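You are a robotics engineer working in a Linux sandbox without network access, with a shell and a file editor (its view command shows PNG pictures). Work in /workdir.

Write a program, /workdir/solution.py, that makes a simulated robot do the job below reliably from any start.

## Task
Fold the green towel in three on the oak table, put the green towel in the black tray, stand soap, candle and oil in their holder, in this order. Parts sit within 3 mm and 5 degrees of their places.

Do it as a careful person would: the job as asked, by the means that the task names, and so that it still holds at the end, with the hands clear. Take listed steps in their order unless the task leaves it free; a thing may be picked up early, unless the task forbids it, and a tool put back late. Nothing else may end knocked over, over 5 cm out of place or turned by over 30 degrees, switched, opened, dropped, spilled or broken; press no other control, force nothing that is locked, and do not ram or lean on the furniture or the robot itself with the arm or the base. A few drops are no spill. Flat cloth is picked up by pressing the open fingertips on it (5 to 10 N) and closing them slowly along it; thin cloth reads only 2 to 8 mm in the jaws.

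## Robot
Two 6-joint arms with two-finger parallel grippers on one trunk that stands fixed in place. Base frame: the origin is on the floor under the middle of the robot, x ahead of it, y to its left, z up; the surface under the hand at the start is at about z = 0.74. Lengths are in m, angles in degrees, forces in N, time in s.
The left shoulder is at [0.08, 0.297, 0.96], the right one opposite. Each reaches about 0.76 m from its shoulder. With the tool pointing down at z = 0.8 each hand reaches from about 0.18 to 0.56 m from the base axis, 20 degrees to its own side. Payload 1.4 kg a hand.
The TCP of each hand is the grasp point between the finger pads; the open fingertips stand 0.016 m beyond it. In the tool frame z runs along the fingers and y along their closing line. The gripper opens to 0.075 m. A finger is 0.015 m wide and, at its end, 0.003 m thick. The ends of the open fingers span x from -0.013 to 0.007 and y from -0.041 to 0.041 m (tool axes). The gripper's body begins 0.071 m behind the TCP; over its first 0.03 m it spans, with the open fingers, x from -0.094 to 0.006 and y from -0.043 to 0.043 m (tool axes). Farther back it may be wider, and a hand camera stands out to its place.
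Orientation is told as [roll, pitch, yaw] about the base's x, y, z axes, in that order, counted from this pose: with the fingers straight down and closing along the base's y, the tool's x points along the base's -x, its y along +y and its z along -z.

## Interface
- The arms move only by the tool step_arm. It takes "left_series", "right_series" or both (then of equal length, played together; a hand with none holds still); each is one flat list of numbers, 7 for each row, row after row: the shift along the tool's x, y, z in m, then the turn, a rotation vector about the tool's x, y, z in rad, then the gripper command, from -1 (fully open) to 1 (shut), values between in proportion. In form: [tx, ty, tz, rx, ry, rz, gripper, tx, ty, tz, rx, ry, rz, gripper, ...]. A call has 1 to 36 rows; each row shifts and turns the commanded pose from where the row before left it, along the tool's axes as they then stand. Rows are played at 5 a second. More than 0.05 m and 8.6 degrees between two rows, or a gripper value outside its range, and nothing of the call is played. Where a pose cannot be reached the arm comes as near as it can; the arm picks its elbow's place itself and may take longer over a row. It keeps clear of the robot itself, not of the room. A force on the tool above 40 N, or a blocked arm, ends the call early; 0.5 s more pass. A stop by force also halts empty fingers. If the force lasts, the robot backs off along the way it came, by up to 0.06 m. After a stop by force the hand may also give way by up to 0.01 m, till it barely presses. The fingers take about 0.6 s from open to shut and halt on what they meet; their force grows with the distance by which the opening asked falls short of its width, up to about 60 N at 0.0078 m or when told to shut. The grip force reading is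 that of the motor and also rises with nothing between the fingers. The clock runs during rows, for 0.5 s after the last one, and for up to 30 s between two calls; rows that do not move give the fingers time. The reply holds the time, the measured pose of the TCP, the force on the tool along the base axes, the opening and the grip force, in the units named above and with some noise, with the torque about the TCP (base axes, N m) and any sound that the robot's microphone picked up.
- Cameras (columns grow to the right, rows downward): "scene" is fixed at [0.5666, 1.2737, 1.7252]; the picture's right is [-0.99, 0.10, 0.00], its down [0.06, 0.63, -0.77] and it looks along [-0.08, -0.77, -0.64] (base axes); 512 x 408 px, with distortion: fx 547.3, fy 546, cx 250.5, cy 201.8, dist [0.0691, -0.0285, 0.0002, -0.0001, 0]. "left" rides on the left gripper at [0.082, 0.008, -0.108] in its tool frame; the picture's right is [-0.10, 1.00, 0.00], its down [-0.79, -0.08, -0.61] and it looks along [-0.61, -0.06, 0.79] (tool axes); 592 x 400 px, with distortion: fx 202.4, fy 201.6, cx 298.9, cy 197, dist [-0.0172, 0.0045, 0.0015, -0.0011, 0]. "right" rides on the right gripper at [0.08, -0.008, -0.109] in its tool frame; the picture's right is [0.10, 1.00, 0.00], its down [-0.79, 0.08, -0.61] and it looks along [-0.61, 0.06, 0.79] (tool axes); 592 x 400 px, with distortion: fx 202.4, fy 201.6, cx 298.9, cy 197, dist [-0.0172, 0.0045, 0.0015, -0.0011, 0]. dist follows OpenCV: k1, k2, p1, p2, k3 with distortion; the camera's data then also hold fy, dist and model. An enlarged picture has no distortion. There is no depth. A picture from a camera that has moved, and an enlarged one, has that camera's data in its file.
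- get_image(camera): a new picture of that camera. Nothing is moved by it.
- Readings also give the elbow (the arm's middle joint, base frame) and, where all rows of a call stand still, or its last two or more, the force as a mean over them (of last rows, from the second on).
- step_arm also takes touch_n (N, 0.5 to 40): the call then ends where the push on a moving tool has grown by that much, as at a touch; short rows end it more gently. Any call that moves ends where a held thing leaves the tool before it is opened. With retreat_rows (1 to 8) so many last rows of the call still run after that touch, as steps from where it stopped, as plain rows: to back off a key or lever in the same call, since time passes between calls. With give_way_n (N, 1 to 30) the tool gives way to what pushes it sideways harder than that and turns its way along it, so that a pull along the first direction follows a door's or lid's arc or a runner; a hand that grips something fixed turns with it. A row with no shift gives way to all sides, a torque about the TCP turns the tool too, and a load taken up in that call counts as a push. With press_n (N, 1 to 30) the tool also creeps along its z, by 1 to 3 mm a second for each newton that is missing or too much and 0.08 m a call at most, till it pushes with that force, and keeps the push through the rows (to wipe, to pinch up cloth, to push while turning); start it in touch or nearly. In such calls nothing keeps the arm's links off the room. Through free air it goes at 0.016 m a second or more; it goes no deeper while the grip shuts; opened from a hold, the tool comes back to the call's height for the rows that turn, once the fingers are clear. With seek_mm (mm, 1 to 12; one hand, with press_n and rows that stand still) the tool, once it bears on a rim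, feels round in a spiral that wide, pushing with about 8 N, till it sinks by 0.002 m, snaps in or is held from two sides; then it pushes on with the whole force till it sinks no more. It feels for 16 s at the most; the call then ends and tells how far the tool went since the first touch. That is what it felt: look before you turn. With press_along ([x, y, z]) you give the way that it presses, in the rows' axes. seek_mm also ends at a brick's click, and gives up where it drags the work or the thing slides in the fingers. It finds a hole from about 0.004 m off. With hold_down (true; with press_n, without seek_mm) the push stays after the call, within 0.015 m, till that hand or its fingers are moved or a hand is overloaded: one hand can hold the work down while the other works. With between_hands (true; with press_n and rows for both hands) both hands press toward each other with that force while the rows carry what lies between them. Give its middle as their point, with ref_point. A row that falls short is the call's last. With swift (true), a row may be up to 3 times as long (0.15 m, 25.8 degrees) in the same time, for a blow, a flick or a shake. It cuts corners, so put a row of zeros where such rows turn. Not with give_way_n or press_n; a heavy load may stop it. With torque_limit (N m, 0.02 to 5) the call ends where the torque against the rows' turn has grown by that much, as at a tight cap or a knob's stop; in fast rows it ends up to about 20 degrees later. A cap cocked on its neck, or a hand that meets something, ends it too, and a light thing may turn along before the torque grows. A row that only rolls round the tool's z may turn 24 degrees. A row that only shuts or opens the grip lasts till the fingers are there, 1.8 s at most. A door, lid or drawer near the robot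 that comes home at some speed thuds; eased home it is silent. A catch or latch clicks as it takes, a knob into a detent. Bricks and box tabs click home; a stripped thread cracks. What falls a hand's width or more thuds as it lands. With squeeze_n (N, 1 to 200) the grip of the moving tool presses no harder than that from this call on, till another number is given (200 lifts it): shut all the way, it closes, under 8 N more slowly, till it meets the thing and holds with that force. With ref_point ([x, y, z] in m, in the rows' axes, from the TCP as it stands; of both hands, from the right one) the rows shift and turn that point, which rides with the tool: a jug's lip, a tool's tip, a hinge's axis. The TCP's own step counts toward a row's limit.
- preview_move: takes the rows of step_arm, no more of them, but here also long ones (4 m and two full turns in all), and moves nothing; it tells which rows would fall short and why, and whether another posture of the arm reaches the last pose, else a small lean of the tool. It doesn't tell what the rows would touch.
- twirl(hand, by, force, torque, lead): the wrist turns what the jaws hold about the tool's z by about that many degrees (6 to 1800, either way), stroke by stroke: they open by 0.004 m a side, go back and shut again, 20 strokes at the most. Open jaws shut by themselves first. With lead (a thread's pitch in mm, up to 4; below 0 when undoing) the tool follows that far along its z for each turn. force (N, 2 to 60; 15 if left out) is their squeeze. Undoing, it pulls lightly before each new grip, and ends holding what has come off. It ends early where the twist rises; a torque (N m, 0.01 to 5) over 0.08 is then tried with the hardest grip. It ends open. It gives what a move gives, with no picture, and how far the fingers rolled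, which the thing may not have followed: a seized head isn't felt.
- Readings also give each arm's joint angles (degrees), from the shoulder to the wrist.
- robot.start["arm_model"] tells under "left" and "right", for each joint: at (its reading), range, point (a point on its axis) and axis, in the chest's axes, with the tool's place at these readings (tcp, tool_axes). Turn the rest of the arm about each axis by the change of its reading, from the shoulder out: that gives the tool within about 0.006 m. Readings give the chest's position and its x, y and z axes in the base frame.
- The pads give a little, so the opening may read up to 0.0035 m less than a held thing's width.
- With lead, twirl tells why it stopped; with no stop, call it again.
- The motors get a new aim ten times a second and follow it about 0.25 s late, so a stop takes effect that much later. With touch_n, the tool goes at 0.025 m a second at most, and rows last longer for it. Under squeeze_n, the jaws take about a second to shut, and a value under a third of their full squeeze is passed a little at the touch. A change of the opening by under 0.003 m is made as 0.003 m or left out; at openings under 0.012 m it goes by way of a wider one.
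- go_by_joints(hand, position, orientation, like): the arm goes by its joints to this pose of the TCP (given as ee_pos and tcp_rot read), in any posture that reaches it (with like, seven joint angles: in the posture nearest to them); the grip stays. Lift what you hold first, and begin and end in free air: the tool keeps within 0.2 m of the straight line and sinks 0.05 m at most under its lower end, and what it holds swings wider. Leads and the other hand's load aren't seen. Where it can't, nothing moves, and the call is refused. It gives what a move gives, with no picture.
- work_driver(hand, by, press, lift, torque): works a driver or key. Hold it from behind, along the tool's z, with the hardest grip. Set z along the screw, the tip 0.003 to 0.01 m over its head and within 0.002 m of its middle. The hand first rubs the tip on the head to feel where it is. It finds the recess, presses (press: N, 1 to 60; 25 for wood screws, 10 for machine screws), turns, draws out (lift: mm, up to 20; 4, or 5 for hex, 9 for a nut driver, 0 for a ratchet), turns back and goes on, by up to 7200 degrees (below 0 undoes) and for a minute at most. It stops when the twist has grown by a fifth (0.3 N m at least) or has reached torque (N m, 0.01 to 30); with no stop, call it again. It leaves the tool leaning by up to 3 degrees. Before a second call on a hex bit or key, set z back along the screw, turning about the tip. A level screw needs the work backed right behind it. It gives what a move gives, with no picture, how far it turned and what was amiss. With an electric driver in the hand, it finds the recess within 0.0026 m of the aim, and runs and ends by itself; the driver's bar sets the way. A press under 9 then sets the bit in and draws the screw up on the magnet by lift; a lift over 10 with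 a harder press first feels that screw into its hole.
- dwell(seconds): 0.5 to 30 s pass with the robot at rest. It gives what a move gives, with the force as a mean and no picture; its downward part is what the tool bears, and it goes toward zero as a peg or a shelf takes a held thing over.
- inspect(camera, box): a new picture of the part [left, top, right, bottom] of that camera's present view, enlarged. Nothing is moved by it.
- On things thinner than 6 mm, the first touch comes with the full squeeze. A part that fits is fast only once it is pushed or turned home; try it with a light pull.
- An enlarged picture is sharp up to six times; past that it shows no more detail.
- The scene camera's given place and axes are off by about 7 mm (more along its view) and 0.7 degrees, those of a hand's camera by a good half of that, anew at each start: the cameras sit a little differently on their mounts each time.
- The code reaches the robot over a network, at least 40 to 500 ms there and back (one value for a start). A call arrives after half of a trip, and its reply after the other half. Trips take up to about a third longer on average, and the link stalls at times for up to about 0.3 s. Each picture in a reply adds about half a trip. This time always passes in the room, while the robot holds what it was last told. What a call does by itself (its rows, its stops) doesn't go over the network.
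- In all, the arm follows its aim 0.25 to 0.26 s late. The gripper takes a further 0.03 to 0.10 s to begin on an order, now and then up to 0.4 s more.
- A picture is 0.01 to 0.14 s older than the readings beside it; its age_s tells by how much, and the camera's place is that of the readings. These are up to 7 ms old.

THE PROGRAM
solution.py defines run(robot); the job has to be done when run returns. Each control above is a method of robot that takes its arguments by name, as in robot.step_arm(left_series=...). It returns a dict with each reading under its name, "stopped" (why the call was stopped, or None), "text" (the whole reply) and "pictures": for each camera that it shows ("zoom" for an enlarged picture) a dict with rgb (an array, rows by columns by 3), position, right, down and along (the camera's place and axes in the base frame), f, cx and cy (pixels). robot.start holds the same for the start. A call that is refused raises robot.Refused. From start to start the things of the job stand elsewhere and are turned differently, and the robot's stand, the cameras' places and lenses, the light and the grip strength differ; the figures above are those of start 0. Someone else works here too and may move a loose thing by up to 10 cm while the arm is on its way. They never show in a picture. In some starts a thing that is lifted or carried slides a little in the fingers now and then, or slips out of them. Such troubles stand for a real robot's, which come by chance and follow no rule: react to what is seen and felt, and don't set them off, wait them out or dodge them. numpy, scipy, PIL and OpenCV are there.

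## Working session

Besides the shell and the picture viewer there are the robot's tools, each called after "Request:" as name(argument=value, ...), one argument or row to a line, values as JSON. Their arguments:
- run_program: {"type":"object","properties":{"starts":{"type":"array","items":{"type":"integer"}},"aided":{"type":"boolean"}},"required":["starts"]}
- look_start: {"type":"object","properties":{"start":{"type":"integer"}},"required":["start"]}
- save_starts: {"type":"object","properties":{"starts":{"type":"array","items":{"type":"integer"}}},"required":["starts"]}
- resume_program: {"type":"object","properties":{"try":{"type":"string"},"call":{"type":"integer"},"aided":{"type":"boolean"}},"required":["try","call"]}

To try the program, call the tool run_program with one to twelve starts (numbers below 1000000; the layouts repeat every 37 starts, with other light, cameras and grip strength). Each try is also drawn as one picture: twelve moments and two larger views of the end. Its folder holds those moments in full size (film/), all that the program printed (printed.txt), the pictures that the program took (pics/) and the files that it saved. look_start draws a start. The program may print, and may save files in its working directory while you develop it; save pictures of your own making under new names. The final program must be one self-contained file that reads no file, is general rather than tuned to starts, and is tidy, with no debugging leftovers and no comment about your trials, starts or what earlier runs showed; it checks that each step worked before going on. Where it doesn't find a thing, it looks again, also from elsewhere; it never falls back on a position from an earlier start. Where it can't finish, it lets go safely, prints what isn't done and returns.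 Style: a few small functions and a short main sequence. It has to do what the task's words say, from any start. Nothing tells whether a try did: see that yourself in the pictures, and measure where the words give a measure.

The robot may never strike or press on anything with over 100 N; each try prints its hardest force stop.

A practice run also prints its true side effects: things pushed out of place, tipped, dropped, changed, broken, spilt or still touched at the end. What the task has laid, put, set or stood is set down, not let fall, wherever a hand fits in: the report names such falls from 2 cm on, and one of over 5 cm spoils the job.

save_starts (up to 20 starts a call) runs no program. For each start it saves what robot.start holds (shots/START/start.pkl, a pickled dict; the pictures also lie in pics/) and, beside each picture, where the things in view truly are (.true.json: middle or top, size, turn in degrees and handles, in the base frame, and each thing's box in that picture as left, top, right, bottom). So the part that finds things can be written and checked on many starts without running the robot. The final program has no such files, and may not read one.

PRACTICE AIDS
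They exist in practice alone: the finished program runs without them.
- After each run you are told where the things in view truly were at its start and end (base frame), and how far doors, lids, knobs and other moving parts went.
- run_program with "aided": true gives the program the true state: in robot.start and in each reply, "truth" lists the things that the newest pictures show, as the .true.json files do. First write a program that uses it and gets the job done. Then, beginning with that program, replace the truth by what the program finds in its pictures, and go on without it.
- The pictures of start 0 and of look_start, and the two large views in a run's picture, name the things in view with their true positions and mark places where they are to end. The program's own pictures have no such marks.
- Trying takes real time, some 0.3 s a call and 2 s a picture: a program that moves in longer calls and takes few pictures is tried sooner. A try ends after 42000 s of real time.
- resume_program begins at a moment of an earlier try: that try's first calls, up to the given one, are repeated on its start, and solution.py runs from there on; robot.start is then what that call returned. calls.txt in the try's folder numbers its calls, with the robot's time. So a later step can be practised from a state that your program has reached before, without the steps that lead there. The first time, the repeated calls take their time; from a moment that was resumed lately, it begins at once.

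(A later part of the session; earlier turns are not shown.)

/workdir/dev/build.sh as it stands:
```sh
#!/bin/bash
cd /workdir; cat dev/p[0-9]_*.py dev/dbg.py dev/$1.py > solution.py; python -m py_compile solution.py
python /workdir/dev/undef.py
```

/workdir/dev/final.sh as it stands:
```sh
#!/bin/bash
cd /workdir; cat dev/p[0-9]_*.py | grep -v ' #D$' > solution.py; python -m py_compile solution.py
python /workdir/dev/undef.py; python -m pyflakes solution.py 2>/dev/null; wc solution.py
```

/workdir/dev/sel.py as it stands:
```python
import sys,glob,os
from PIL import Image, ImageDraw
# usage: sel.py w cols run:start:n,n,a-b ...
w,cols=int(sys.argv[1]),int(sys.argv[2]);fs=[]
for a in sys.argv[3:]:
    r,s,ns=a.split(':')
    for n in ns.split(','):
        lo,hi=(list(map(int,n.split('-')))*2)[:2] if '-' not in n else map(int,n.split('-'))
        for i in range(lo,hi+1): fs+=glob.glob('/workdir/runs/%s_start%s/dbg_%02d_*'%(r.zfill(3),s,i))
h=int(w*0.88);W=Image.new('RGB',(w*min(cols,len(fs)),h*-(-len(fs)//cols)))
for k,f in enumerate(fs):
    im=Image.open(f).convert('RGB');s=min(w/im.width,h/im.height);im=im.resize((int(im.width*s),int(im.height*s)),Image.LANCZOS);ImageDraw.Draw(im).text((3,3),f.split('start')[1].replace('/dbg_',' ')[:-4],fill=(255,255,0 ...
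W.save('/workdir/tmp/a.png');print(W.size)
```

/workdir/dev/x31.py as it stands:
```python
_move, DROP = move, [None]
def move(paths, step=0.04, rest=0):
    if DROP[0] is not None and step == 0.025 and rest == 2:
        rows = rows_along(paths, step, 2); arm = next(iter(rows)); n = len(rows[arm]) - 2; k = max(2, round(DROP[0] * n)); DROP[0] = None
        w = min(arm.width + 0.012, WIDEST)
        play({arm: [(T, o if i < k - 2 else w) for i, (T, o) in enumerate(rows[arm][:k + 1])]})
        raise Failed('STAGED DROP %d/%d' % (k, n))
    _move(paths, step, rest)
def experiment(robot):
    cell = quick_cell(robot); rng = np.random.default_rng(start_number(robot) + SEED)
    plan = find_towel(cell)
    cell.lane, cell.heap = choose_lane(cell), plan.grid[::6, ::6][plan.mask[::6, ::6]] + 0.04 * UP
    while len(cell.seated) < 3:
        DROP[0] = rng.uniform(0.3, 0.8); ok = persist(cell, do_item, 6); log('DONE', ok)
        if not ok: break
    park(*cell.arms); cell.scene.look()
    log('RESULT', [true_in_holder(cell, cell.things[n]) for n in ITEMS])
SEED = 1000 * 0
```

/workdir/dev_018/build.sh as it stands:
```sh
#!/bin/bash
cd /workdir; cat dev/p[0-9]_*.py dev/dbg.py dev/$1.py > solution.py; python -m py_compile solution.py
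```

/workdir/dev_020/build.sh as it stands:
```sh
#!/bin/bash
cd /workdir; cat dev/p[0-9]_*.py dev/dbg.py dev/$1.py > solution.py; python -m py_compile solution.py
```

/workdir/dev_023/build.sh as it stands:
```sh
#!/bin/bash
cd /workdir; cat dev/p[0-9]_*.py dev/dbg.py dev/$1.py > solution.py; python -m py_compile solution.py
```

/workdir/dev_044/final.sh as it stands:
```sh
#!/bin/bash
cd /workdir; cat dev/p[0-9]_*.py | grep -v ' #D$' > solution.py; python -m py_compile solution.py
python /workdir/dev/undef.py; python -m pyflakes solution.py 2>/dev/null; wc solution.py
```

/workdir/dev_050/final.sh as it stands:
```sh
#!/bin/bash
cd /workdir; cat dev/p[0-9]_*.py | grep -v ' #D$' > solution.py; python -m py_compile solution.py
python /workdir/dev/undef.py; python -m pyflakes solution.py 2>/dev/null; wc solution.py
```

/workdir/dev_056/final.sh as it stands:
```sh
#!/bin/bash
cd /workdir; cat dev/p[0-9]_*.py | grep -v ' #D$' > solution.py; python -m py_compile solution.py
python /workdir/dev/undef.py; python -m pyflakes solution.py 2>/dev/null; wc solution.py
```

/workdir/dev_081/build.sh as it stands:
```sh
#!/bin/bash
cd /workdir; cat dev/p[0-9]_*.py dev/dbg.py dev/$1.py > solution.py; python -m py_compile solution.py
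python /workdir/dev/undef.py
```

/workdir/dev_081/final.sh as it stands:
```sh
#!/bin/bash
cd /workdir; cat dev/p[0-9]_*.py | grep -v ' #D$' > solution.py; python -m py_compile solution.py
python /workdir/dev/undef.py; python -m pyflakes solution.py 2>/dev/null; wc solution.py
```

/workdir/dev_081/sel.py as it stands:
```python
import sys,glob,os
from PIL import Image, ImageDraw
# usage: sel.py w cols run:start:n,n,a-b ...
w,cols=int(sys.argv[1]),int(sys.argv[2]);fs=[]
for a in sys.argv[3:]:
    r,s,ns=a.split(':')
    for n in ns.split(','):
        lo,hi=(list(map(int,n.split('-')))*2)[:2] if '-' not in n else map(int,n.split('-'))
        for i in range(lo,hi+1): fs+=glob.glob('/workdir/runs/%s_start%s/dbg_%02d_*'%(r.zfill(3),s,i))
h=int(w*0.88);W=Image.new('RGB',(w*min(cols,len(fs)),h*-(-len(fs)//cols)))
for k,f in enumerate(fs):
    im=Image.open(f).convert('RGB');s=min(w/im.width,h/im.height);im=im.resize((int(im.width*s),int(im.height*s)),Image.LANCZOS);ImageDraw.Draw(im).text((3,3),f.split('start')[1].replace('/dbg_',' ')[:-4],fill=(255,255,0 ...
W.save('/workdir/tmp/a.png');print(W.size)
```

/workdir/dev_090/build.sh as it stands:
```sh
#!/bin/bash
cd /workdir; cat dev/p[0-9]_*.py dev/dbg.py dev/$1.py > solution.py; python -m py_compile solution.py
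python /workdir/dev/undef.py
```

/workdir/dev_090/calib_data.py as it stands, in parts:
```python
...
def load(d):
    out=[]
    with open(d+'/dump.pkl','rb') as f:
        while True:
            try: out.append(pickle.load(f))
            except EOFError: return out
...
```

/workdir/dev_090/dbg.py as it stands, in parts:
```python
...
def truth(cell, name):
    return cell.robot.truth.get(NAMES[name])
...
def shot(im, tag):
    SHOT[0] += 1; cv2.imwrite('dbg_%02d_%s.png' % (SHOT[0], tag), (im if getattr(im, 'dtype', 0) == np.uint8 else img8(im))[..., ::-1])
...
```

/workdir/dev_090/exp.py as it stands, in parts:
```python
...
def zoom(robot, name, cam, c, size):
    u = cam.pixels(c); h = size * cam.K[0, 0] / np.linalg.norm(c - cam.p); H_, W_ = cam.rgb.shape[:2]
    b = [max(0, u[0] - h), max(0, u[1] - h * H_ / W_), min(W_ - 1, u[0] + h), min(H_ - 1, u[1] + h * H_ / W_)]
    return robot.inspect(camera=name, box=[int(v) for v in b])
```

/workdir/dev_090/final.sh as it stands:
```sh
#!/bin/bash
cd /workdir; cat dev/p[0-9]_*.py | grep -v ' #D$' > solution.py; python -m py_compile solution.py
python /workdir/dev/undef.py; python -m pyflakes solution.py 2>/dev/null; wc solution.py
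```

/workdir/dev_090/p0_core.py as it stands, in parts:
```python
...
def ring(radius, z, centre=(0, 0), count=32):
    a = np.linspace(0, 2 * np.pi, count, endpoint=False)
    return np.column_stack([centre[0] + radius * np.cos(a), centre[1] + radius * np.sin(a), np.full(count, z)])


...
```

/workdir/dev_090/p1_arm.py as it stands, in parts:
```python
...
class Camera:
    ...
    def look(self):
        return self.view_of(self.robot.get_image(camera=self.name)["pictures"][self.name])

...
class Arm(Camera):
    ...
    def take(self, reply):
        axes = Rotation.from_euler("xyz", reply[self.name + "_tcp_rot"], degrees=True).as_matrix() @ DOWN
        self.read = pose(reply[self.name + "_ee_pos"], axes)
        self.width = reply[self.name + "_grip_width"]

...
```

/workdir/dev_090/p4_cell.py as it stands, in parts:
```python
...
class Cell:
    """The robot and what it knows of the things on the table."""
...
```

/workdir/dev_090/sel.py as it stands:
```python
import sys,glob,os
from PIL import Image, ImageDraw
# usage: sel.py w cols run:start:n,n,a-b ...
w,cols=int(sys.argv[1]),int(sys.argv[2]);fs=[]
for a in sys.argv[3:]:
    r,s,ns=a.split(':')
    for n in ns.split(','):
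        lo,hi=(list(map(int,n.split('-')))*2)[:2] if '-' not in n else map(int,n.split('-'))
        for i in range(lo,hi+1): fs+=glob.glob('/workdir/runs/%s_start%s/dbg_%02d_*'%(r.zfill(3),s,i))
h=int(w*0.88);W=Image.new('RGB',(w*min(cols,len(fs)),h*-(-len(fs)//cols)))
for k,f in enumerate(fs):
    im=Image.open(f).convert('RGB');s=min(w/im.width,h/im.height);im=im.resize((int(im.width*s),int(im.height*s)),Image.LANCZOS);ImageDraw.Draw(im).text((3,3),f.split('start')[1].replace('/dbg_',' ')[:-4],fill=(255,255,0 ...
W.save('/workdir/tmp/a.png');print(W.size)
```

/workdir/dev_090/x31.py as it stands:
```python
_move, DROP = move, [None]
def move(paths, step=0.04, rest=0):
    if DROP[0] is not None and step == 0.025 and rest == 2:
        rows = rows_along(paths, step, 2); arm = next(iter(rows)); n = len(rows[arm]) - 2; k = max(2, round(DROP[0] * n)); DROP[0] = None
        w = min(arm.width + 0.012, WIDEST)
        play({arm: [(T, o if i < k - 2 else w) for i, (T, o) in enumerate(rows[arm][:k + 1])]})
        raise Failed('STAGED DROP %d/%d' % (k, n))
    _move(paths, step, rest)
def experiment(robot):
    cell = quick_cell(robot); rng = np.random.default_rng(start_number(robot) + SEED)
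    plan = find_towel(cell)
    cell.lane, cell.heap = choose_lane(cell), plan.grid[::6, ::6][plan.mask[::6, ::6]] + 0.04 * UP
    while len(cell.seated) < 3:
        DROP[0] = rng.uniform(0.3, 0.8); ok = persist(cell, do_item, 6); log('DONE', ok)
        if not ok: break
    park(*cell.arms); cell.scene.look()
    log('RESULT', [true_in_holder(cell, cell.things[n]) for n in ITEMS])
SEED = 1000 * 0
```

```bash
cd /workdir; for s in 50 58 61 66 45 305 7 12 63; do echo == $s; grep -E "^(FAILED|STAGED T|RESULT|ASIDE|LEAN)" runs/094_start$s/log.txt | sed "s/\['do_item.*//" | cut -c1-210 | awk '{printf "%s | ", $0} END {print ""}'; done; grep -v "^  #" runs/094_start304/log.txt | grep -v "^find\|^Trouble\|^SURVEY\|examine oil" | cut -c1-130 | head -90
```

```text
== 50
FAILED STAGED DROP 6/9  | ASIDE soap left [0.445 0.319] [0.46 0.23] tilt 0 | LEAN 0.6 | FAILED STAGED DROP 9/12  | LEAN 3.1 | FAILED STAGED DROP 10/18  | RESULT [('soap', ([0.6, 0.4]), (0.016), (0.0)), ('candle', ([ 0. , -0.3]), (0.0155), (-37.0)), ('oil', ([-0.1,  0.5]), (0.016), (-65.0))] | 
== 58
FAILED STAGED DROP 5/12  | ASIDE soap left [0.436 0.357] [0.454 0.409] tilt 0 | ASIDE soap left [0.453 0.41 ] [0.46 0.38] tilt 45 | FAILED the soap has slid in the fingers  | FAILED a move was stopped: stopped in row 6 (left hand): the held thing left the tool; the commanded pose is now the measured one  | LEAN 1.2 | FAILED STAGED DROP 7/9  | ASIDE candle left [0.537 0.581] [0.386 0.524] tilt 25 | ASIDE candle left [0.386 0.523] [0.4 0.5] tilt 45 | LEAN 1.6 | FAILED STAGED DROP 5/11  | FAILED the oil has slid in the fingers  | RESULT [('soap', ([-0.1, -0.3]), (0.016), (-1.0)), ('candle', ([-0.1,  0.3]), (0.0155), (-65.0)), ('oil', ([-1. , -0.7]), (0.016), (-22.0))] | 
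== 61
FAILED STAGED DROP 4/9  | LEAN 0.5 | FAILED STAGED DROP 9/13  | ASIDE candle left [0.335 0.472] [0.455 0.407] tilt 15 | ASIDE candle left [0.456 0.407] [0.46 0.38] tilt 45 | LEAN 1.6 | ASIDE oil left [0.188 0.477] [0.31 0.59] tilt 0 | FAILED STAGED DROP 5/8  | RESULT [('soap', ([1.6, 0.3]), (0.016), (0.0)), ('candle', ([0.9, 1. ]), (0.0155), (-44.0)), ('oil', ([ 0.5, -0.6]), (0.016), (-9.0))] | 
== 66
FAILED STAGED DROP 7/9  | LEAN 0.9 | FAILED STAGED DROP 8/13  | ASIDE candle left [0.428 0.483] [0.352 0.581] tilt 5 | ASIDE candle left [0.352 0.581] [0.37 0.56] tilt 50 | LEAN 2.6 | FAILED STAGED DROP 5/14  | ASIDE oil left [0.507 0.574] [0.37 0.56] tilt 55 | FAILED the oil has slid in the fingers  | RESULT [('soap', ([0.5, 0.1]), (0.016), (-1.0)), ('candle', ([-1.1,  1. ]), (0.0155), (29.0)), ('oil', ([-0.3, -0.5]), (0.016), (-4.0))] | 
== 45
ASIDE candle left [0.499 0.108] [0.38  0.098] tilt 40 | ASIDE candle right [0.384 0.096] [0.4  0.08] tilt 45 | STAGED TILT 180 | ASIDE soap left [0.637 0.243] [0.52 0.11] tilt 35 | LEAN 0.9 | FAILED the soap does not stand in its seat  | ASIDE soap left [0.626 0.231] [0.55 0.14] tilt 35 | FAILED the soap has slid in the fingers  | LEAN 1.0 | FAILED the candle is not where it was  | ASIDE candle left [0.367 0.128] [0.38  0.098] tilt 40 | ASIDE candle right [0.387 0.095] [0.4  0.08] tilt 45 | FAILED a move was stopped: stopped in row 6 (left hand): the held thing left the tool; the commanded pose is now the measured one  | LEAN 1.8 | FAILED the candle does not stand in its seat  | ASIDE candle left [0.685 0.246] [0.43 0.08] tilt 45 | LEAN 1.8 | FAILED a move was stopped: stopped in row 7 (left hand): the held thing left the tool; the commanded pose is now the measured one  | RESULT [(('soap', ([0.4, 0.1]), (0.016), (0.0)), 0), (('candle',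 ([-0.9,  1. ]), (0.0155), (65.0)), 0), (('oil', ([-0.3, -1.2]), (0.016), (-13.0)), 0)] | 
== 305
ASIDE candle left [0.369 0.231] [0.435 0.257] tilt 40 | ASIDE candle left [0.434 0.254] [0.43 0.23] tilt 45 | STAGED TILT 90 | FAILED the candle is not to be seen  | ASIDE soap left [0.534 0.256] [0.43 0.35] tilt 10 | FAILED the soap has slid in the fingers  | LEAN 0.7 | FAILED the soap does not stand in its seat  | ASIDE soap left [0.706 0.416] [0.46 0.35] tilt 50 | LEAN 1.2 | FAILED the candle is not to be seen  | ASIDE candle left [0.407 0.212] [0.463 0.287] tilt 5 | ASIDE candle left [0.462 0.285] [0.46 0.26] tilt 50 | LEAN 1.5 | FAILED the candle does not stand in its seat  | ASIDE candle left [0.679 0.36 ] [0.46 0.32] tilt 45 | LEAN 1.4 | RESULT [(('soap', ([1. , 0.6]), (0.016), (0.0)), 0), (('candle', ([ 1.2, -0.2]), (0.0155), (-34.0)), 0), (('oil', ([-0. , -0.4]), (0.016), (25.0)), 0)] | 
== 7
ASIDE candle left [0.257 0.171] [0.387 0.071] tilt 38 | ASIDE candle left [0.388 0.071] [0.37 0.05] tilt 45 | STAGED TILT 180 | LEAN 1.1 | FAILED the soap does not stand in its seat  | ASIDE soap left [0.37  0.338] [0.43 0.17] tilt 0 | LEAN 1.4 | FAILED the candle's wick is at its other end  | ASIDE candle left [0.374 0.05 ] [0.387 0.071] tilt 40 | ASIDE candle left [0.387 0.07 ] [0.37 0.05] tilt 45 | LEAN 1.2 | FAILED the candle does not stand in its seat  | ASIDE candle left [0.42  0.303] [0.43 0.17] tilt 5 | LEAN 1.2 | RESULT [(('soap', ([-1.3,  0.9]), (0.016), (1.0)), 0), (('candle', ([-0.5, -0.5]), (0.0155), (-23.0)), 0), (('oil', ([-0.1,  1. ]), (0.016), (64.0)), 0)] | 
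== 12
ASIDE candle left [0.321 0.248] [0.439 0.196] tilt 35 | ASIDE candle left [0.422 0.196] [0.43 0.17] tilt 45 | FAILED the candle is not where it was ['<lambda>', 'set_aside', 'pick', 'look_at_item'] | STAGED TILT 0 | LEAN 0.3 | FAILED the soap does not stand in its seat  | ASIDE soap left [0.49  0.312] [0.52 0.2 ] tilt 10 | LEAN 0.9 | LEAN 1.4 | FAILED the oil does not stand in its seat  | ASIDE oil left [0.425 0.33 ] [0.43 0.17] tilt 10 | RESULT [(('soap', ([-0.5,  1.4]), (0.016), (0.0)), 0), (('candle', ([-0.5,  0.9]), (0.0155), (15.0)), 0), (('oil', ([-0.8,  1. ]), (0.016), (-17.0)), 0)] | 
== 63
ASIDE candle left [0.447 0.27 ] [0.463 0.287] tilt 35 | ASIDE candle left [0.463 0.288] [0.46 0.26] tilt 45 | STAGED TILT 180 | LEAN 0.3 | FAILED the soap does not stand in its seat  | ASIDE soap left [0.499 0.49 ] [0.37 0.47] tilt 10 | LEAN 1.2 | FAILED the candle's wick is at its other end  | ASIDE candle left [0.468 0.26 ] [0.463 0.287] tilt 35 | ASIDE candle left [0.463 0.286] [0.46 0.26] tilt 45 | LEAN 1.6 | FAILED the candle does not stand in its seat  | ASIDE candle left [0.512 0.43 ] [0.46 0.26] tilt 0 | FAILED the candle has slid in the fingers  | FAILED a move was stopped: stopped in row 18 (left hand): the held thing left the tool; the commanded pose is now the measured one  | ASIDE candle left [0.513 0.429] [0.46 0.26] tilt 0 | LEAN 1.4 | FAILED a move was stopped: stopped in row 4 (left hand): the held thing left the tool; the commanded pose is now the measured one  | RESULT [(('soap', ([ 0.5, -0.6]), (0.016), (0.0)), 0), (('candle', ([ 0.2, -0.1]), (0.0155), (53.0)), 0), (('oil', ([0.7, 0.1]), (0.016), (-53.0)), 0)] | 
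START 304
TABLE [ 0.541 -0.159] -45.7
STATE cal call 0
ASIDE candle left [0.5   0.108] [0.38  0.098] tilt 40
pick 1.0 [-1.  -0.5]
ASIDE candle right [0.385 0.095] [0.4  0.08] tilt 45
pick 0.98 [ 6.6 -6.1]
STAGED TILT 180
STRAIN 10.72
ASIDE soap left [0.638 0.244] [0.52 0.11] tilt 35
pick 1.0 [-0.9  0.3]
FAILED a move was stopped: stopped in row 9 (left hand): the held thing left the tool; the commanded pose is now the measured one 
STATE fail call 59
examine soap [0. 0. 1.] [-0.   0.9  0.   0.8]
examine candle [ 0.  0. -1.] [ 0.3  0.1 -0.5 -0. ]
STRAIN 10.72
ASIDE soap left [0.622 0.168] [0.52 0.11] tilt 30
pick 1.0 [-0.4 -0.9]
holder 0.87 [-0.9 -0.7  0.7] left true [-0.2 -0.4  0.7 -0.6]
DRAWN [-0.13  0.01] [0.023 0.003] 23.99919559141466 2.5
FAILED the holder has not come along ['do_item', 'draw_holder_near']
STATE fail call 118
examine soap [0. 0. 1.] [-0.3 -0.3  0.  -0. ]
examine candle [ 0.  0. -1.] [ 0.3 -0.1 -0.5 -0. ]
STRAIN 10.72
holder 0.86 [ 0.7  0.9 -0.4] left true [ 1.6  1.1 -0.4  0.1]
DRAWN [-0.13  0.01] [0.009 0.001] 7.014203440132446 1.71
PLAN soap left tilt 45 0.018 2.66
pick 1.0 [0.4 0.3]
FAILED a move was stopped: stopped in row 6 (left hand): the held thing left the tool; the commanded pose is now the measured one 
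STATE fail call 174
examine soap [0.54 0.84 0.  ] [ 0.4  0.6  0.  -0.2]
examine candle [ 0.  0. -1.] [ 0.1 -0.2 -0.5 -0. ]
STRAIN 10.72
ASIDE soap left [0.559 0.151] [0.362 0.01 ] tilt 30
pick 1.0 [-0.7  1.2]
ASIDE soap left [0.364 0.012] [ 0.34 -0.01] tilt 45
pick 1.0 [0.9 2.5]
PLAN soap left tilt 45 0.018 2.27
pick 1.0 [ 2.2 -1.5]
load 0.9 3
FAILED the soap has slid in the fingers ['do_item', 'stand_in_holder']
STATE fail call 251
examine soap [0. 0. 1.] [-0.5 -0.7  0.   0.6]
examine candle [ 0.  0. -1.] [-0.1 -0.5 -0.5 -0. ]
STRAIN 10.72
PLAN soap left tilt 45 0.018 2.26
pick 1.0 [ 0.8 -0.9]
load 0.9 0
holder 0.86 [-0.9 -1.2  1. ] left true [-1.  -1.4  1.  -0.1]
tap [-1.3 -0.1 16. ] [-0.4 -0.5 -0.9]
SEATED left 0.97 ('soap', ([-0.2,  0.1]), (0.016), (0.0)) 0
LEAN 1.7
STAGED ALARM
FAILED the soap does not stand in its seat ['do_item', 'stand_in_holder']
STATE fail call 306
examine soap [-0.05 -0.02  1.  ] [ 1.   1.4  0.6 -0.4]
examine candle [ 0.  0. -1.] [ 0.  -0.3 -0.5 -0. ]
STRAIN 10.72
ASIDE soap left [0.619 0.238] [0.55 0.14] tilt 35
pick 0.8 [ 0.8 -3.8]
PLAN soap left tilt 35 0.06 3.61
pick 1.0 [-2.4 -2.7]
load 0.85 2
holder 0.83 [-0.6  2.6  0.6] left true [-0.8  2.3  0.6  0.5]
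tap [-0.3 -0.1 18.5] [ 0.9  0.1 11.6]
wiggled
tap [-3.1 -0.  19.2] [-1.8  0.3  2.1]
SEATED left 0.98 ('soap', ([ 0.6, -0.4]), (0.016), (0.0)) 0
LEAN 0.2
PLAN candle left tilt 45 0.046 3.21
pick 0.96 [ 0.4 -0.4]
FAILED the candle's wick is at its other end ['do_item', 'stand_in_holder', 'pick', 'look_at_item']
STATE fail call 384
examine candle [ 0.  0. -1.] [ 0.3  0.  -0.5 -0. ]
ASIDE candle left [0.401 0.086] [0.38  0.098] tilt 40
pick 1.0 [-1.7 -0.3]
ASIDE candle right [0.385 0.095] [0.4  0.05] tilt 45
pick 0.98 [ 2.8 -0.3]
FAILED a move was stopped: stopped in row 16 (right hand): the held thing left the tool; the commanded pose is now the measured on
STATE fail call 430
FAILED the candle is not to be seen ['do_item', 'find_items', 'examine', 'survey', 'find']
STATE fail call 462
FAILED the candle is not to be seen ['do_item', 'find_items', 'examine', 'survey', 'find']
STATE fail call 494
FAILED the candle is not to be seen ['do_item', 'find_items', 'examine', 'survey', 'find']
STATE fail call 526
FAILED the candle is not to be seen ['do_item', 'find_items', 'examine', 'survey', 'find']
STATE fail call 558
FAILED the candle is not to be seen ['do_item', 'find_items', 'examine', 'survey', 'find']
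```

```bash
cd /workdir; grep -h "^SEATED.*candle" runs/094_start{50,58,61,66}/log.txt; cat > dev/x34.py <<'EOF'
def experiment(robot):
    now = robot.start; print(now['text'])
    robot.start = pickle.load(open('/workdir/shots/2117/start.pkl', 'rb')); cell = Cell(robot); cell.extra = {'gauge': 0}
    for a in cell.arms: a.take(now)
    v = cell.scene.look(); shot(v, 'a'); shot(cell.scene.zoom(v, cell.left.tip + ring(0.13, 0.04)), 'b'); shot(cell.left.look(), 'c')
    print(cell.left.tip, truth(cell, 'holder'))
EOF
dev/build.sh x34; grep -n "def pushing_pose" -A12 dev/p7_fold.py; grep -h -B1 "^STROKE" runs/0[6-8]*_start{8,45,82,119,193}/log.txt 2>/dev/null | grep -v '^--' | paste - - | cut -c1-150 | tail -32
```

```text
SEATED left 0.99 ('candle', ([ 0. , -0.3]), (0.0155), (-37.0)) 0
SEATED left 0.96 ('candle', ([-0.1,  0.3]), (0.0155), (-65.0)) 0
SEATED left 0.99 ('candle', ([0.9, 1. ]), (0.0155), (-44.0)) 0
SEATED left 0.98 ('candle', ([-1.1,  1. ]), (0.0155), (29.0)) 0
195:def pushing_pose(arm, touch, least):
196-    """A pose with the fingertips level along the y axis of another, leaning outward by at least some degrees; None out of reach."""
197-    yaw = arm.bearing(touch[:3, 3]) + wrap(azimuth(touch[:3, 0]) - arm.bearing(touch[:3, 3]), np.pi)
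198-    poses = (pose(at(touch[:3, 3], TABLE + 0.011 + 0.003 * np.sin(tilt)), tool(yaw, tilt)) @ pose(-TIP * UP)
199-             for tilt in rad(range(least, 48, 2)))
200-    return next(filter(arm.reaches, poses), None)
201-
202-
203-def shove(cell, thing, goal, inside=False):
204-    """Slide a flat thing to a pose in short strokes of the open fingertips, set against its side or inside its rim."""
205-    arm, sign = nearest_arm(cell, thing.middle), 1 if inside else -1
206-    way = upright(thing.middle, azimuth((goal - thing.T)[:3, 3]))
207-    rails = (apply(way, [[sign * u, side * WIDEST / 2, 0] for u in np.arange(0, 0.25, 0.002)]) for side in (1, -1))
  #225 t=419/396 L4 [0.584 0.259 0.769] w74.6 F[-3  0  1]    	STROKE 12.2 0.2 [-0.4 -0.4]
  #226 t=420/398 L4 [0.6   0.256 0.77 ] w74.9 F[-10   2  11]    	STROKE 12.5 -1.4 [-4.7  0.3]
  #227 t=422/400 L5 [0.627 0.253 0.771] w74.9 F[-3  1 10]    	STROKE 14.1 0.9 [2.5 0.5]
  #228 t=424/402 L4 [0.646 0.252 0.771] w74.9 F[-9  2 10]    	STROKE 13.0 0.4 [1.1 2.1]
  #229 t=426/404 L4 [0.668 0.247 0.771] w74.9 F[-10   2  12]    	STROKE 12.9 0.1 [2.5 0.5]
  #230 t=427/406 L4 [0.683 0.244 0.77 ] w74.9 F[-9  2 15]    	STROKE 12.0 -0.5 [-3.   1.3]
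  #231 t=429/409 L4 [0.71  0.239 0.769] w74.9 F[-4  0  9]    	STROKE 11.6 1.4 [ 5.7 -0. ]
  #171 t=329/278 L4 [0.591 0.264 0.771] w74.6 F[-3  0  0]    	STROKE 13.7 0.2 [2.2 1.5]
  #172 t=330/279 L4 [0.606 0.259 0.77 ] w74.9 F[-7  0  7]    	STROKE 12.5 -0.8 [-3.2 -0.1]
  #173 t=332/281 L4 [0.627 0.256 0.771] w74.9 F[-7  1  6]    	STROKE 13.1 -0.4 [-1.4  0.2]
  #174 t=334/282 L4 [0.647 0.254 0.771] w74.9 F[-8  0  6]    	STROKE 13.0 0.0 [-0.6  1.5]
  #175 t=336/284 L4 [0.667 0.251 0.771] w74.9 F[-10   2   4]    	STROKE 13.3 -0.2 [0. 1.]
  #176 t=337/285 L4 [0.685 0.248 0.772] w74.9 F[-10   2   4]    	STROKE 13.5 0.2 [-2.3  1.3]
  #177 t=339/287 L4 [0.707 0.244 0.773] w74.9 F[-6  0  7]    	STROKE 15.2 -0.0 [1.9 1.1]
  #168 t=278/253 L4 [0.582 0.259 0.768] w74.8 F[-5  1  3]    	STROKE 9.9 -0.0 [-0.2  0.3]
  #169 t=280/255 L4 [0.599 0.253 0.769] w74.5 F[-6  1  4]    	STROKE 10.5 -1.0 [-4.3 -0.9]
  #170 t=282/258 L5 [0.624 0.252 0.772] w75.1 F[-6  1  9]    	STROKE 14.0 0.1 [-0.   1.7]
  #171 t=283/260 L4 [0.646 0.25  0.772] w75.1 F[-2  0 10]    	STROKE 13.6 0.6 [1.9 3. ]
  #172 t=285/263 L4 [0.663 0.245 0.772] w75.1 F[-9  2 11]    	STROKE 12.7 -0.4 [-2.1  2.4]
  #173 t=286/265 L4 [0.688 0.239 0.771] w75.1 F[-11   3   7]    	STROKE 12.1 0.7 [2.8 0.1]
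  #327 t=514/508 L4 [0.587 0.266 0.763] w74.5 F[-3  0  1]    	STROKE 9.7 0.2 [ 0.1 -0.5]
  #328 t=516/509 L4 [0.598 0.262 0.76 ] w74.8 F[-8  0  3]    	STROKE 6.1 -2.3 [-9.1 -0.2]
  #329 t=517/512 L5 [0.62  0.26  0.762] w74.8 F[-6  0  1]    	STROKE 7.6 -1.6 [-6.9  1.6]
  #330 t=519/514 L5 [0.646 0.257 0.764] w74.8 F[-7  1  1]    	STROKE 10.1 -0.2 [-1.5  2.2]
  #331 t=521/516 L4 [0.669 0.252 0.77 ] w74.8 F[-12   3   4]    	STROKE 16.0 0.5 [1.7 1.4]
  #332 t=522/518 L4 [0.694 0.249 0.773] w75.0 F[-14   2   7]    	STROKE 19.3 2.1 [6.9 2.2]
  #333 t=524/520 L4 [0.713 0.243 0.773] w75.0 F[-10   2   7]    	STROKE 19.2 1.0 [6.2 1.1]
```

Request:
resume_program(
  try="091_start2117",
  call=383,
  aided=true,
)

```text
start 2117: the program ran to its end; ended at 792 s after 3 calls; force stops 0; side effects: guest tray is still touched; picture: runs/095_start2117/film.png
truly, at the start (base frame, m): green towel middle [0.514, -0.101, 0.768], its own corners [[0.476, 0.019, 0.748], [0.55, -0.053, 0.743], [0.563, -0.237, 0.743], [0.589, -0.06, 0.743]], 19% lying open; oak table top [0.534, -0.152, 0.74], turned 45.0 degrees; guest tray top [0.209, -0.346, 0.745], turned -117.0 degrees; stone holder middle [0.771, 0.251, 0.755], turned 135.0 degrees; guest soap middle [0.642, 0.251, 0.77], turned 148.0 degrees; votive candle middle [0.506, 0.114, 0.767], turned -49.0 degrees; bath oil middle [0.453, 0.194, 0.782], turned 94.0 degrees; black tray middle [0.209, -0.346, 0.751], turned -117.0 degrees
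truly, at the end (base frame, m): green towel middle [0.198, -0.346, 0.755], its own corners [[0.11, -0.221, 0.764], [0.36, -0.377, 0.752], [0.31, -0.483, 0.764], [0.043, -0.356, 0.769]], 36% lying open; oak table top [0.534, -0.152, 0.74], turned 45.0 degrees; guest tray top [0.205, -0.347, 0.745], turned -118.0 degrees; stone holder middle [0.65, 0.262, 0.755], turned 121.0 degrees; guest soap middle [0.62, 0.244, 0.786], turned 121.0 degrees; votive candle middle [0.682, 0.247, 0.783], turned 39.0 degrees; bath oil middle [0.651, 0.301, 0.798], turned 110.0 degrees; black tray middle [0.205, -0.347, 0.751], turned -118.0 degrees
```

```bash
cd /workdir; cat runs/095_start2117/log.txt | cut -c1-220; python dev/sel.py 560 3 095:2117:1-3
```

```text
time: 790.6
left_ee_pos: [0.014, 0.5474, 1.0299]
left_tcp_rot: [1.3, -18.0, 99.4]
left_ft_force: [-0.1, 1.5, 1.3]
left_wrist_torque: [-0.05, 0.0, -0.01]
left_grip_width: 0.0437
left_grip_force: 0.1
left_joint angles: [-99.7, -10.3, 0.0, 102.2, 70.2, 91.2, -0.3]
left_elbow: [0.065, 0.273, 1.22]
right_ee_pos: [0.3712, -0.436, 0.766]
right_tcp_rot: [-0.2, -3.5, -28.7]
right_ft_force: [4.4, -1.8, 1.3]
right_wrist_torque: [-0.03, 0.07, 0.06]
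right_grip_width: 0.0751
right_grip_force: 0.1
right_joint angles: [-24.0, 36.5, 0.0, 107.7, 32.3, 90.5, 4.7]
right_elbow: [0.2221, -0.3719, 1.1721]
right joints allow a turn about the tool's z of: [110.0, -130.0]
chest position: [0.0, -0.0, 0.96]
chest axes: [[1.0, 0.0, 0.0], [0.0, 1.0, 0.0], [0.0, 0.0, 1.0]]
[0.013 0.551 1.013] {'name': 'stone holder', 'centre': [0.65, 0.262, 0.755], 'size': [0.128, 0.109, 0.03], 'yaw': 121.0, 'tilt': 0, 'foot_top_z': [0.74, 0.77]}
(1680, 492)
```

View /workdir/tmp/a.png

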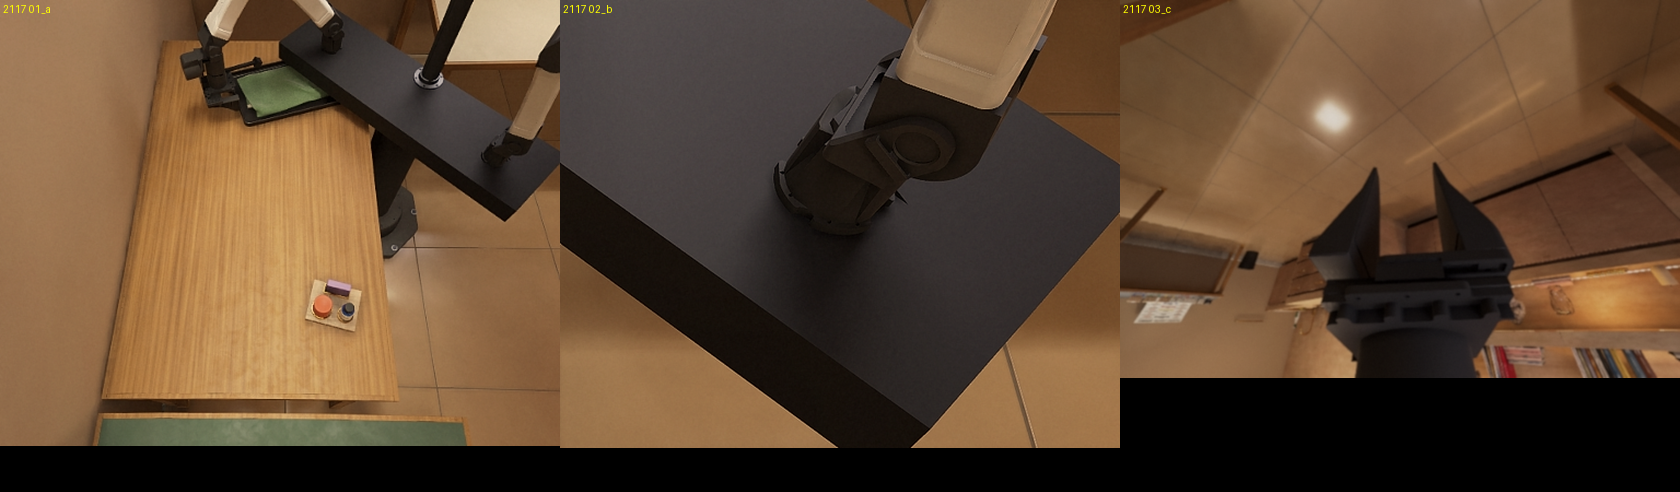

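```bash
cd /workdir; dev/final.sh; sed -n '388,$p' runs/091_start2117/calls.txt | awk '{printf "%s %.1f %s | ", $1, $2-p, $4; p=$2} END {print ""}'; ls runs/091_start2117/pics | grep png | sort -n | tail -16 | tr '\n' ' '
```

```text
  2404  14947 116457 solution.py
388 797.0 get_image | 389 1.5 inspect | 390 5.5 step_arm | 391 1.4 step_arm | 392 1.7 step_arm | 393 1.6 step_arm | 394 1.7 step_arm | 395 1.6 step_arm | 396 1.6 step_arm | 397 5.3 step_arm | 398 0.3 get_image | 399 0.6 inspect | 400 0.4 get_image | 401 1.4 inspect | 402 5.7 step_arm | 403 1.5 step_arm | 404 1.2 step_arm | 405 1.2 step_arm | 406 1.4 step_arm | 407 1.5 step_arm | 408 1.7 step_arm | 409 1.4 step_arm | 410 1.4 step_arm | 411 1.5 step_arm | 412 1.5 step_arm | 413 1.6 step_arm | 414 5.6 step_arm | 415 0.3 get_image | 416 1.4 inspect | 
393_left.png 394_zoom.png 404_left.png 405_zoom.png 407_scene.png 408_zoom.png 421_scene.png 422_zoom.png 423_scene.png 424_zoom.png 433_scene.png 434_zoom.png 435_scene.png 436_zoom.png 450_scene.png 451_zoom.png 
```

```bash
cd /workdir; cp solution.py solution_096.py; dev/build.sh x34
```

```text
(no output)
```

Request:
resume_program(
  try="091_start2117",
  call=395,
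  aided=true,
)

```text
start 2117: the program ran to its end; ended at 814 s after 3 calls; force stops 1, the hardest at 40 N; side effects: gs holder is still touched; picture: runs/096_start2117/film.png
truly, at the start (base frame, m): green towel middle [0.514, -0.101, 0.768], its own corners [[0.476, 0.019, 0.748], [0.55, -0.053, 0.743], [0.563, -0.237, 0.743], [0.589, -0.06, 0.743]], 19% lying open; oak table top [0.534, -0.152, 0.74], turned 45.0 degrees; guest tray top [0.209, -0.346, 0.745], turned -117.0 degrees; stone holder middle [0.771, 0.251, 0.755], turned 135.0 degrees; guest soap middle [0.642, 0.251, 0.77], turned 148.0 degrees; votive candle middle [0.506, 0.114, 0.767], turned -49.0 degrees; bath oil middle [0.453, 0.194, 0.782], turned 94.0 degrees; black tray middle [0.209, -0.346, 0.751], turned -117.0 degrees
truly, at the end (base frame, m): green towel middle [0.198, -0.346, 0.755], its own corners [[0.11, -0.221, 0.764], [0.36, -0.377, 0.752], [0.31, -0.483, 0.764], [0.043, -0.356, 0.769]], 37% lying open; oak table top [0.534, -0.152, 0.74], turned 45.0 degrees; guest tray top [0.205, -0.347, 0.745], turned -118.0 degrees; stone holder middle [0.693, 0.262, 0.755], turned 135.0 degrees; guest soap middle [0.668, 0.237, 0.786], turned 135.0 degrees; votive candle middle [0.726, 0.255, 0.783], turned 54.0 degrees; bath oil middle [0.683, 0.299, 0.798], turned 124.0 degrees; black tray middle [0.205, -0.347, 0.751], turned -118.0 degrees
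```

```bash
cd /workdir; dev/final.sh; d=$(ls -d runs/*_start2117 | tail -1); echo $d; grep -v "^right\|^chest" $d/log.txt | cut -c1-260; python dev/sel.py 560 3 $(basename $d | cut -c1-3):2117:1-3
```

```text
  2404  14947 116457 solution.py
runs/096_start2117
time: 812.0
left_ee_pos: [0.6369, 0.251, 0.7739]
left_tcp_rot: [1.7, -40.7, 17.7]
left_ft_force: [2.9, -0.9, 2.4]
left_wrist_torque: [-0.09, 0.03, -0.06]
left_grip_width: 0.0747
left_grip_force: 0.1
left_joint angles: [8.6, 57.7, 0.0, 72.9, 12.5, 108.4, 20.8]
left_elbow: [0.3, 0.264, 1.101]
left joints allow a turn about the tool's z of: [140.0, -90.0]
stops so far: 1, the hardest at 40 N
stopped in row 4 (left hand): the force on the tool passed its limit at 40 N (the readings are from after the stop); the commanded pose is now the measured one
[0.643 0.255 0.755] {'name': 'stone holder', 'centre': [0.693, 0.262, 0.755], 'size': [0.128, 0.109, 0.03], 'yaw': 135.0, 'tilt': 0, 'foot_top_z': [0.74, 0.77]}
(1680, 492)
```

View /workdir/tmp/a.png

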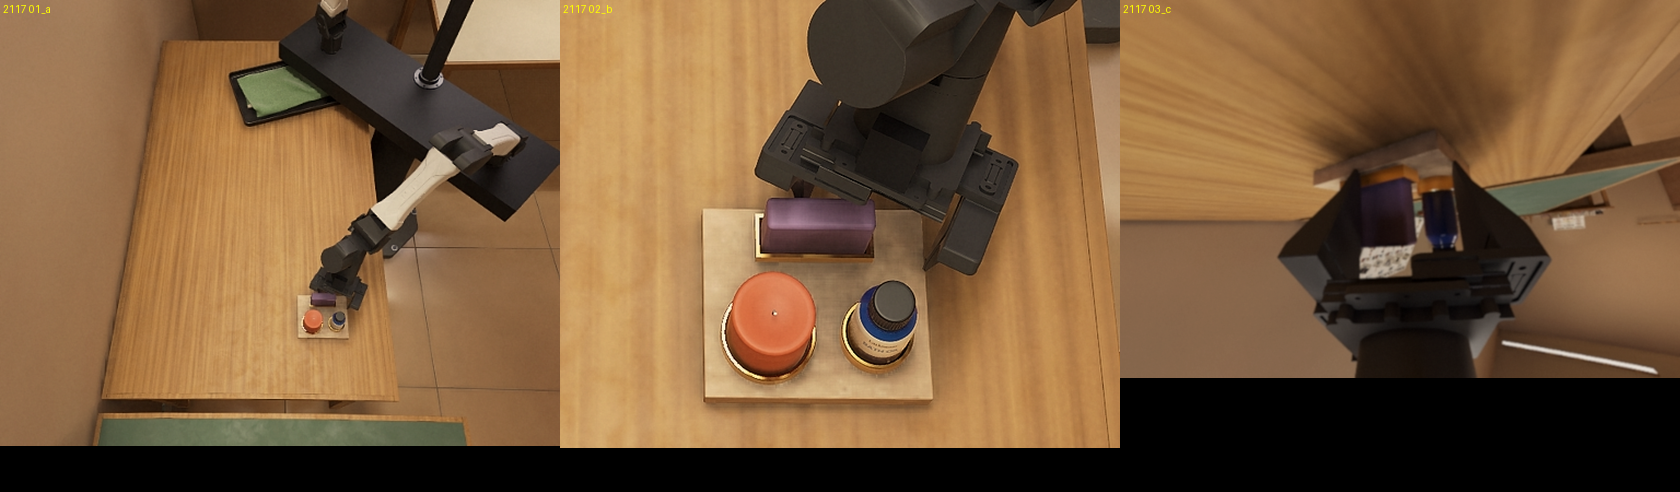

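```bash
cd /workdir; diff solution_090.py solution.py; ls runs/091_start2112/film; ls runs/091_start2112/pics | grep png | sort -n | awk '{printf "%s ", $0}' | sed 's/.png//g' | cut -c600-1800
```

```text
786,788c786,788
< def wick_shows(candle, view):
<     """Up to one if a view shows the candle's wick where it should be, down to minus one if it does not, zero if it cannot."""
<     wick, red = apply(candle.T, [[0, 0, 0.058], [0, 0, 0.062]]), np.uint8(np.clip(5 + 200 * view.smooth[0], 0, 255))
---
> def wick_shows(T, view):
>     """Up to one if a view shows a wick where a candle in some pose has it, down to minus one if not, zero if it cannot tell."""
>     wick, (r, _, b) = apply(T, [[0, 0, 0.053], [0, 0, 0.06]]), view.smooth
791c791
<     if unit(view.T[:3, 3] - wick[0]) @ candle.T[:3, 2] < -0.1 or view.hidden[where].any():
---
>     if unit(view.T[:3, 3] - wick[0]) @ T[:3, 2] < -0.1 or view.hidden[where].any() or not where.any():
793,794c793,804
<     mark = np.abs(red / cv2.medianBlur(red, 2 * int(width) + 3) - 1)[where].max(initial=0)
<     return np.clip((mark - 0.1) / 0.07, -1, 1)
---
>     pale = cv2.morphologyEx(b / (r + 0.1), cv2.MORPH_TOPHAT, np.ones([int(1.5 * width) + 1] * 2, np.uint8))
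>     return np.clip((pale[where].max() - 0.12) / 0.04, -1, 1)
> 
> 
> def leans(item, view):
>     """Whether an item that should stand in its seat looks tilted, going by its outline above the seat's rim."""
>     before, scale = item.T, view.scale(item.middle)
>     foot, top = np.minimum(item.shape, [1, 1, 0.014]), item.shape[item.shape[:, 2] > item.size[2] - 0.003]
>     view.hidden |= view.cover(apply(before, foot), 0.004 * scale) & ~view.cover(apply(before, top), 0.006 * scale)
>     refine(item, [view], (0.012, 0.006, 0.003), (0.003, 0.003, 0.002, 0.1, 0.1, 0.03))
>     fitted, item.T = item.T, before
>     return fitted[2, 2] < np.cos(rad(5))
804d813
<             share += sum(0.06 * wick_shows(item, view) for view in views if item.name == "candle")
808a818,819
>     if item.name == "candle":
>         item.T = max((item.T, item.T @ pose(item.size[2] * UP, DOWN)), key=lambda T: sum(wick_shows(T, view) for view in views))
2067c2078,2080
<     if item.name != "soap" and item.T[2, 2] > 0.5:
---
>     if item.name == "candle" and wick_shows(item.T, view) < 0:
>         raise Failed("the candle's wick is at its other end")
>     if item.name != "soap" and abs(item.T[2, 2]) > 0.5:
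2151c2164
<     if 0.003 < (arm.T - T)[2, 3] < 0.007:
---
>     if 0.002 < (arm.T - T)[2, 3] < 0.007:
2163c2176
<         floor = max(0.0035, max(end[2] for end in ends) - 0.0085)
---
>         floor = max(0.002, np.median([end[2] for end in ends if 0.007 < end[2] < 0.016] or 0) - 0.008)
2197,2199c2210,2216
< def is_seen(cell, camera, item):
<     view = close_view(cell, camera, item)
<     return top_shows(item, view) > 0.6
---
> def is_seated(cell, arm, item):
>     """Take a hand away from an item that it has let go; returns whether the item is seen upright in its seat."""
>     view = close_view(cell, arm, item)
>     park(arm)
>     if top_shows(item, view) > 0.6:
>         return item.name == "oil" or not leans(item, view)
>     return top_shows(item, close_view(cell, cell.scene, item)) > 0.6
2231,2233c2248
<     seen = is_seen(cell, arm, item)
<     park(arm)
<     if not (seen or is_seen(cell, cell.scene, item)):
---
>     if not is_seated(cell, arm, item):
00_0s.png
01_28s.png
02_66s.png
03_115s.png
04_144s.png
05_202s.png
06_246s.png
07_323s.png
08_406s.png
09_462s.png
10_516s.png
11_584s.png
58_scene 159_zoom 168_left 169_right 170_scene 171_zoom 179_left 180_right 181_scene 182_zoom 187_left 188_right 189_scene 190_zoom 192_scene 193_zoom 195_right 202_scene 203_zoom 208_right 209_scene 210_zoom 212_scene 213_zoom 214_zoom 215_zoom 216_zoom 218_left 219_zoom 224_left 228_left 229_left 230_zoom 240_left 241_zoom 244_scene 245_zoom 246_zoom 247_zoom 249_left 250_zoom 255_left 258_left 259_left 260_zoom 268_left 269_zoom 271_scene 272_zoom 273_zoom 275_left 276_zoom 281_left 284_left 285_left 286_zoom 296_left 297_zoom 
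```

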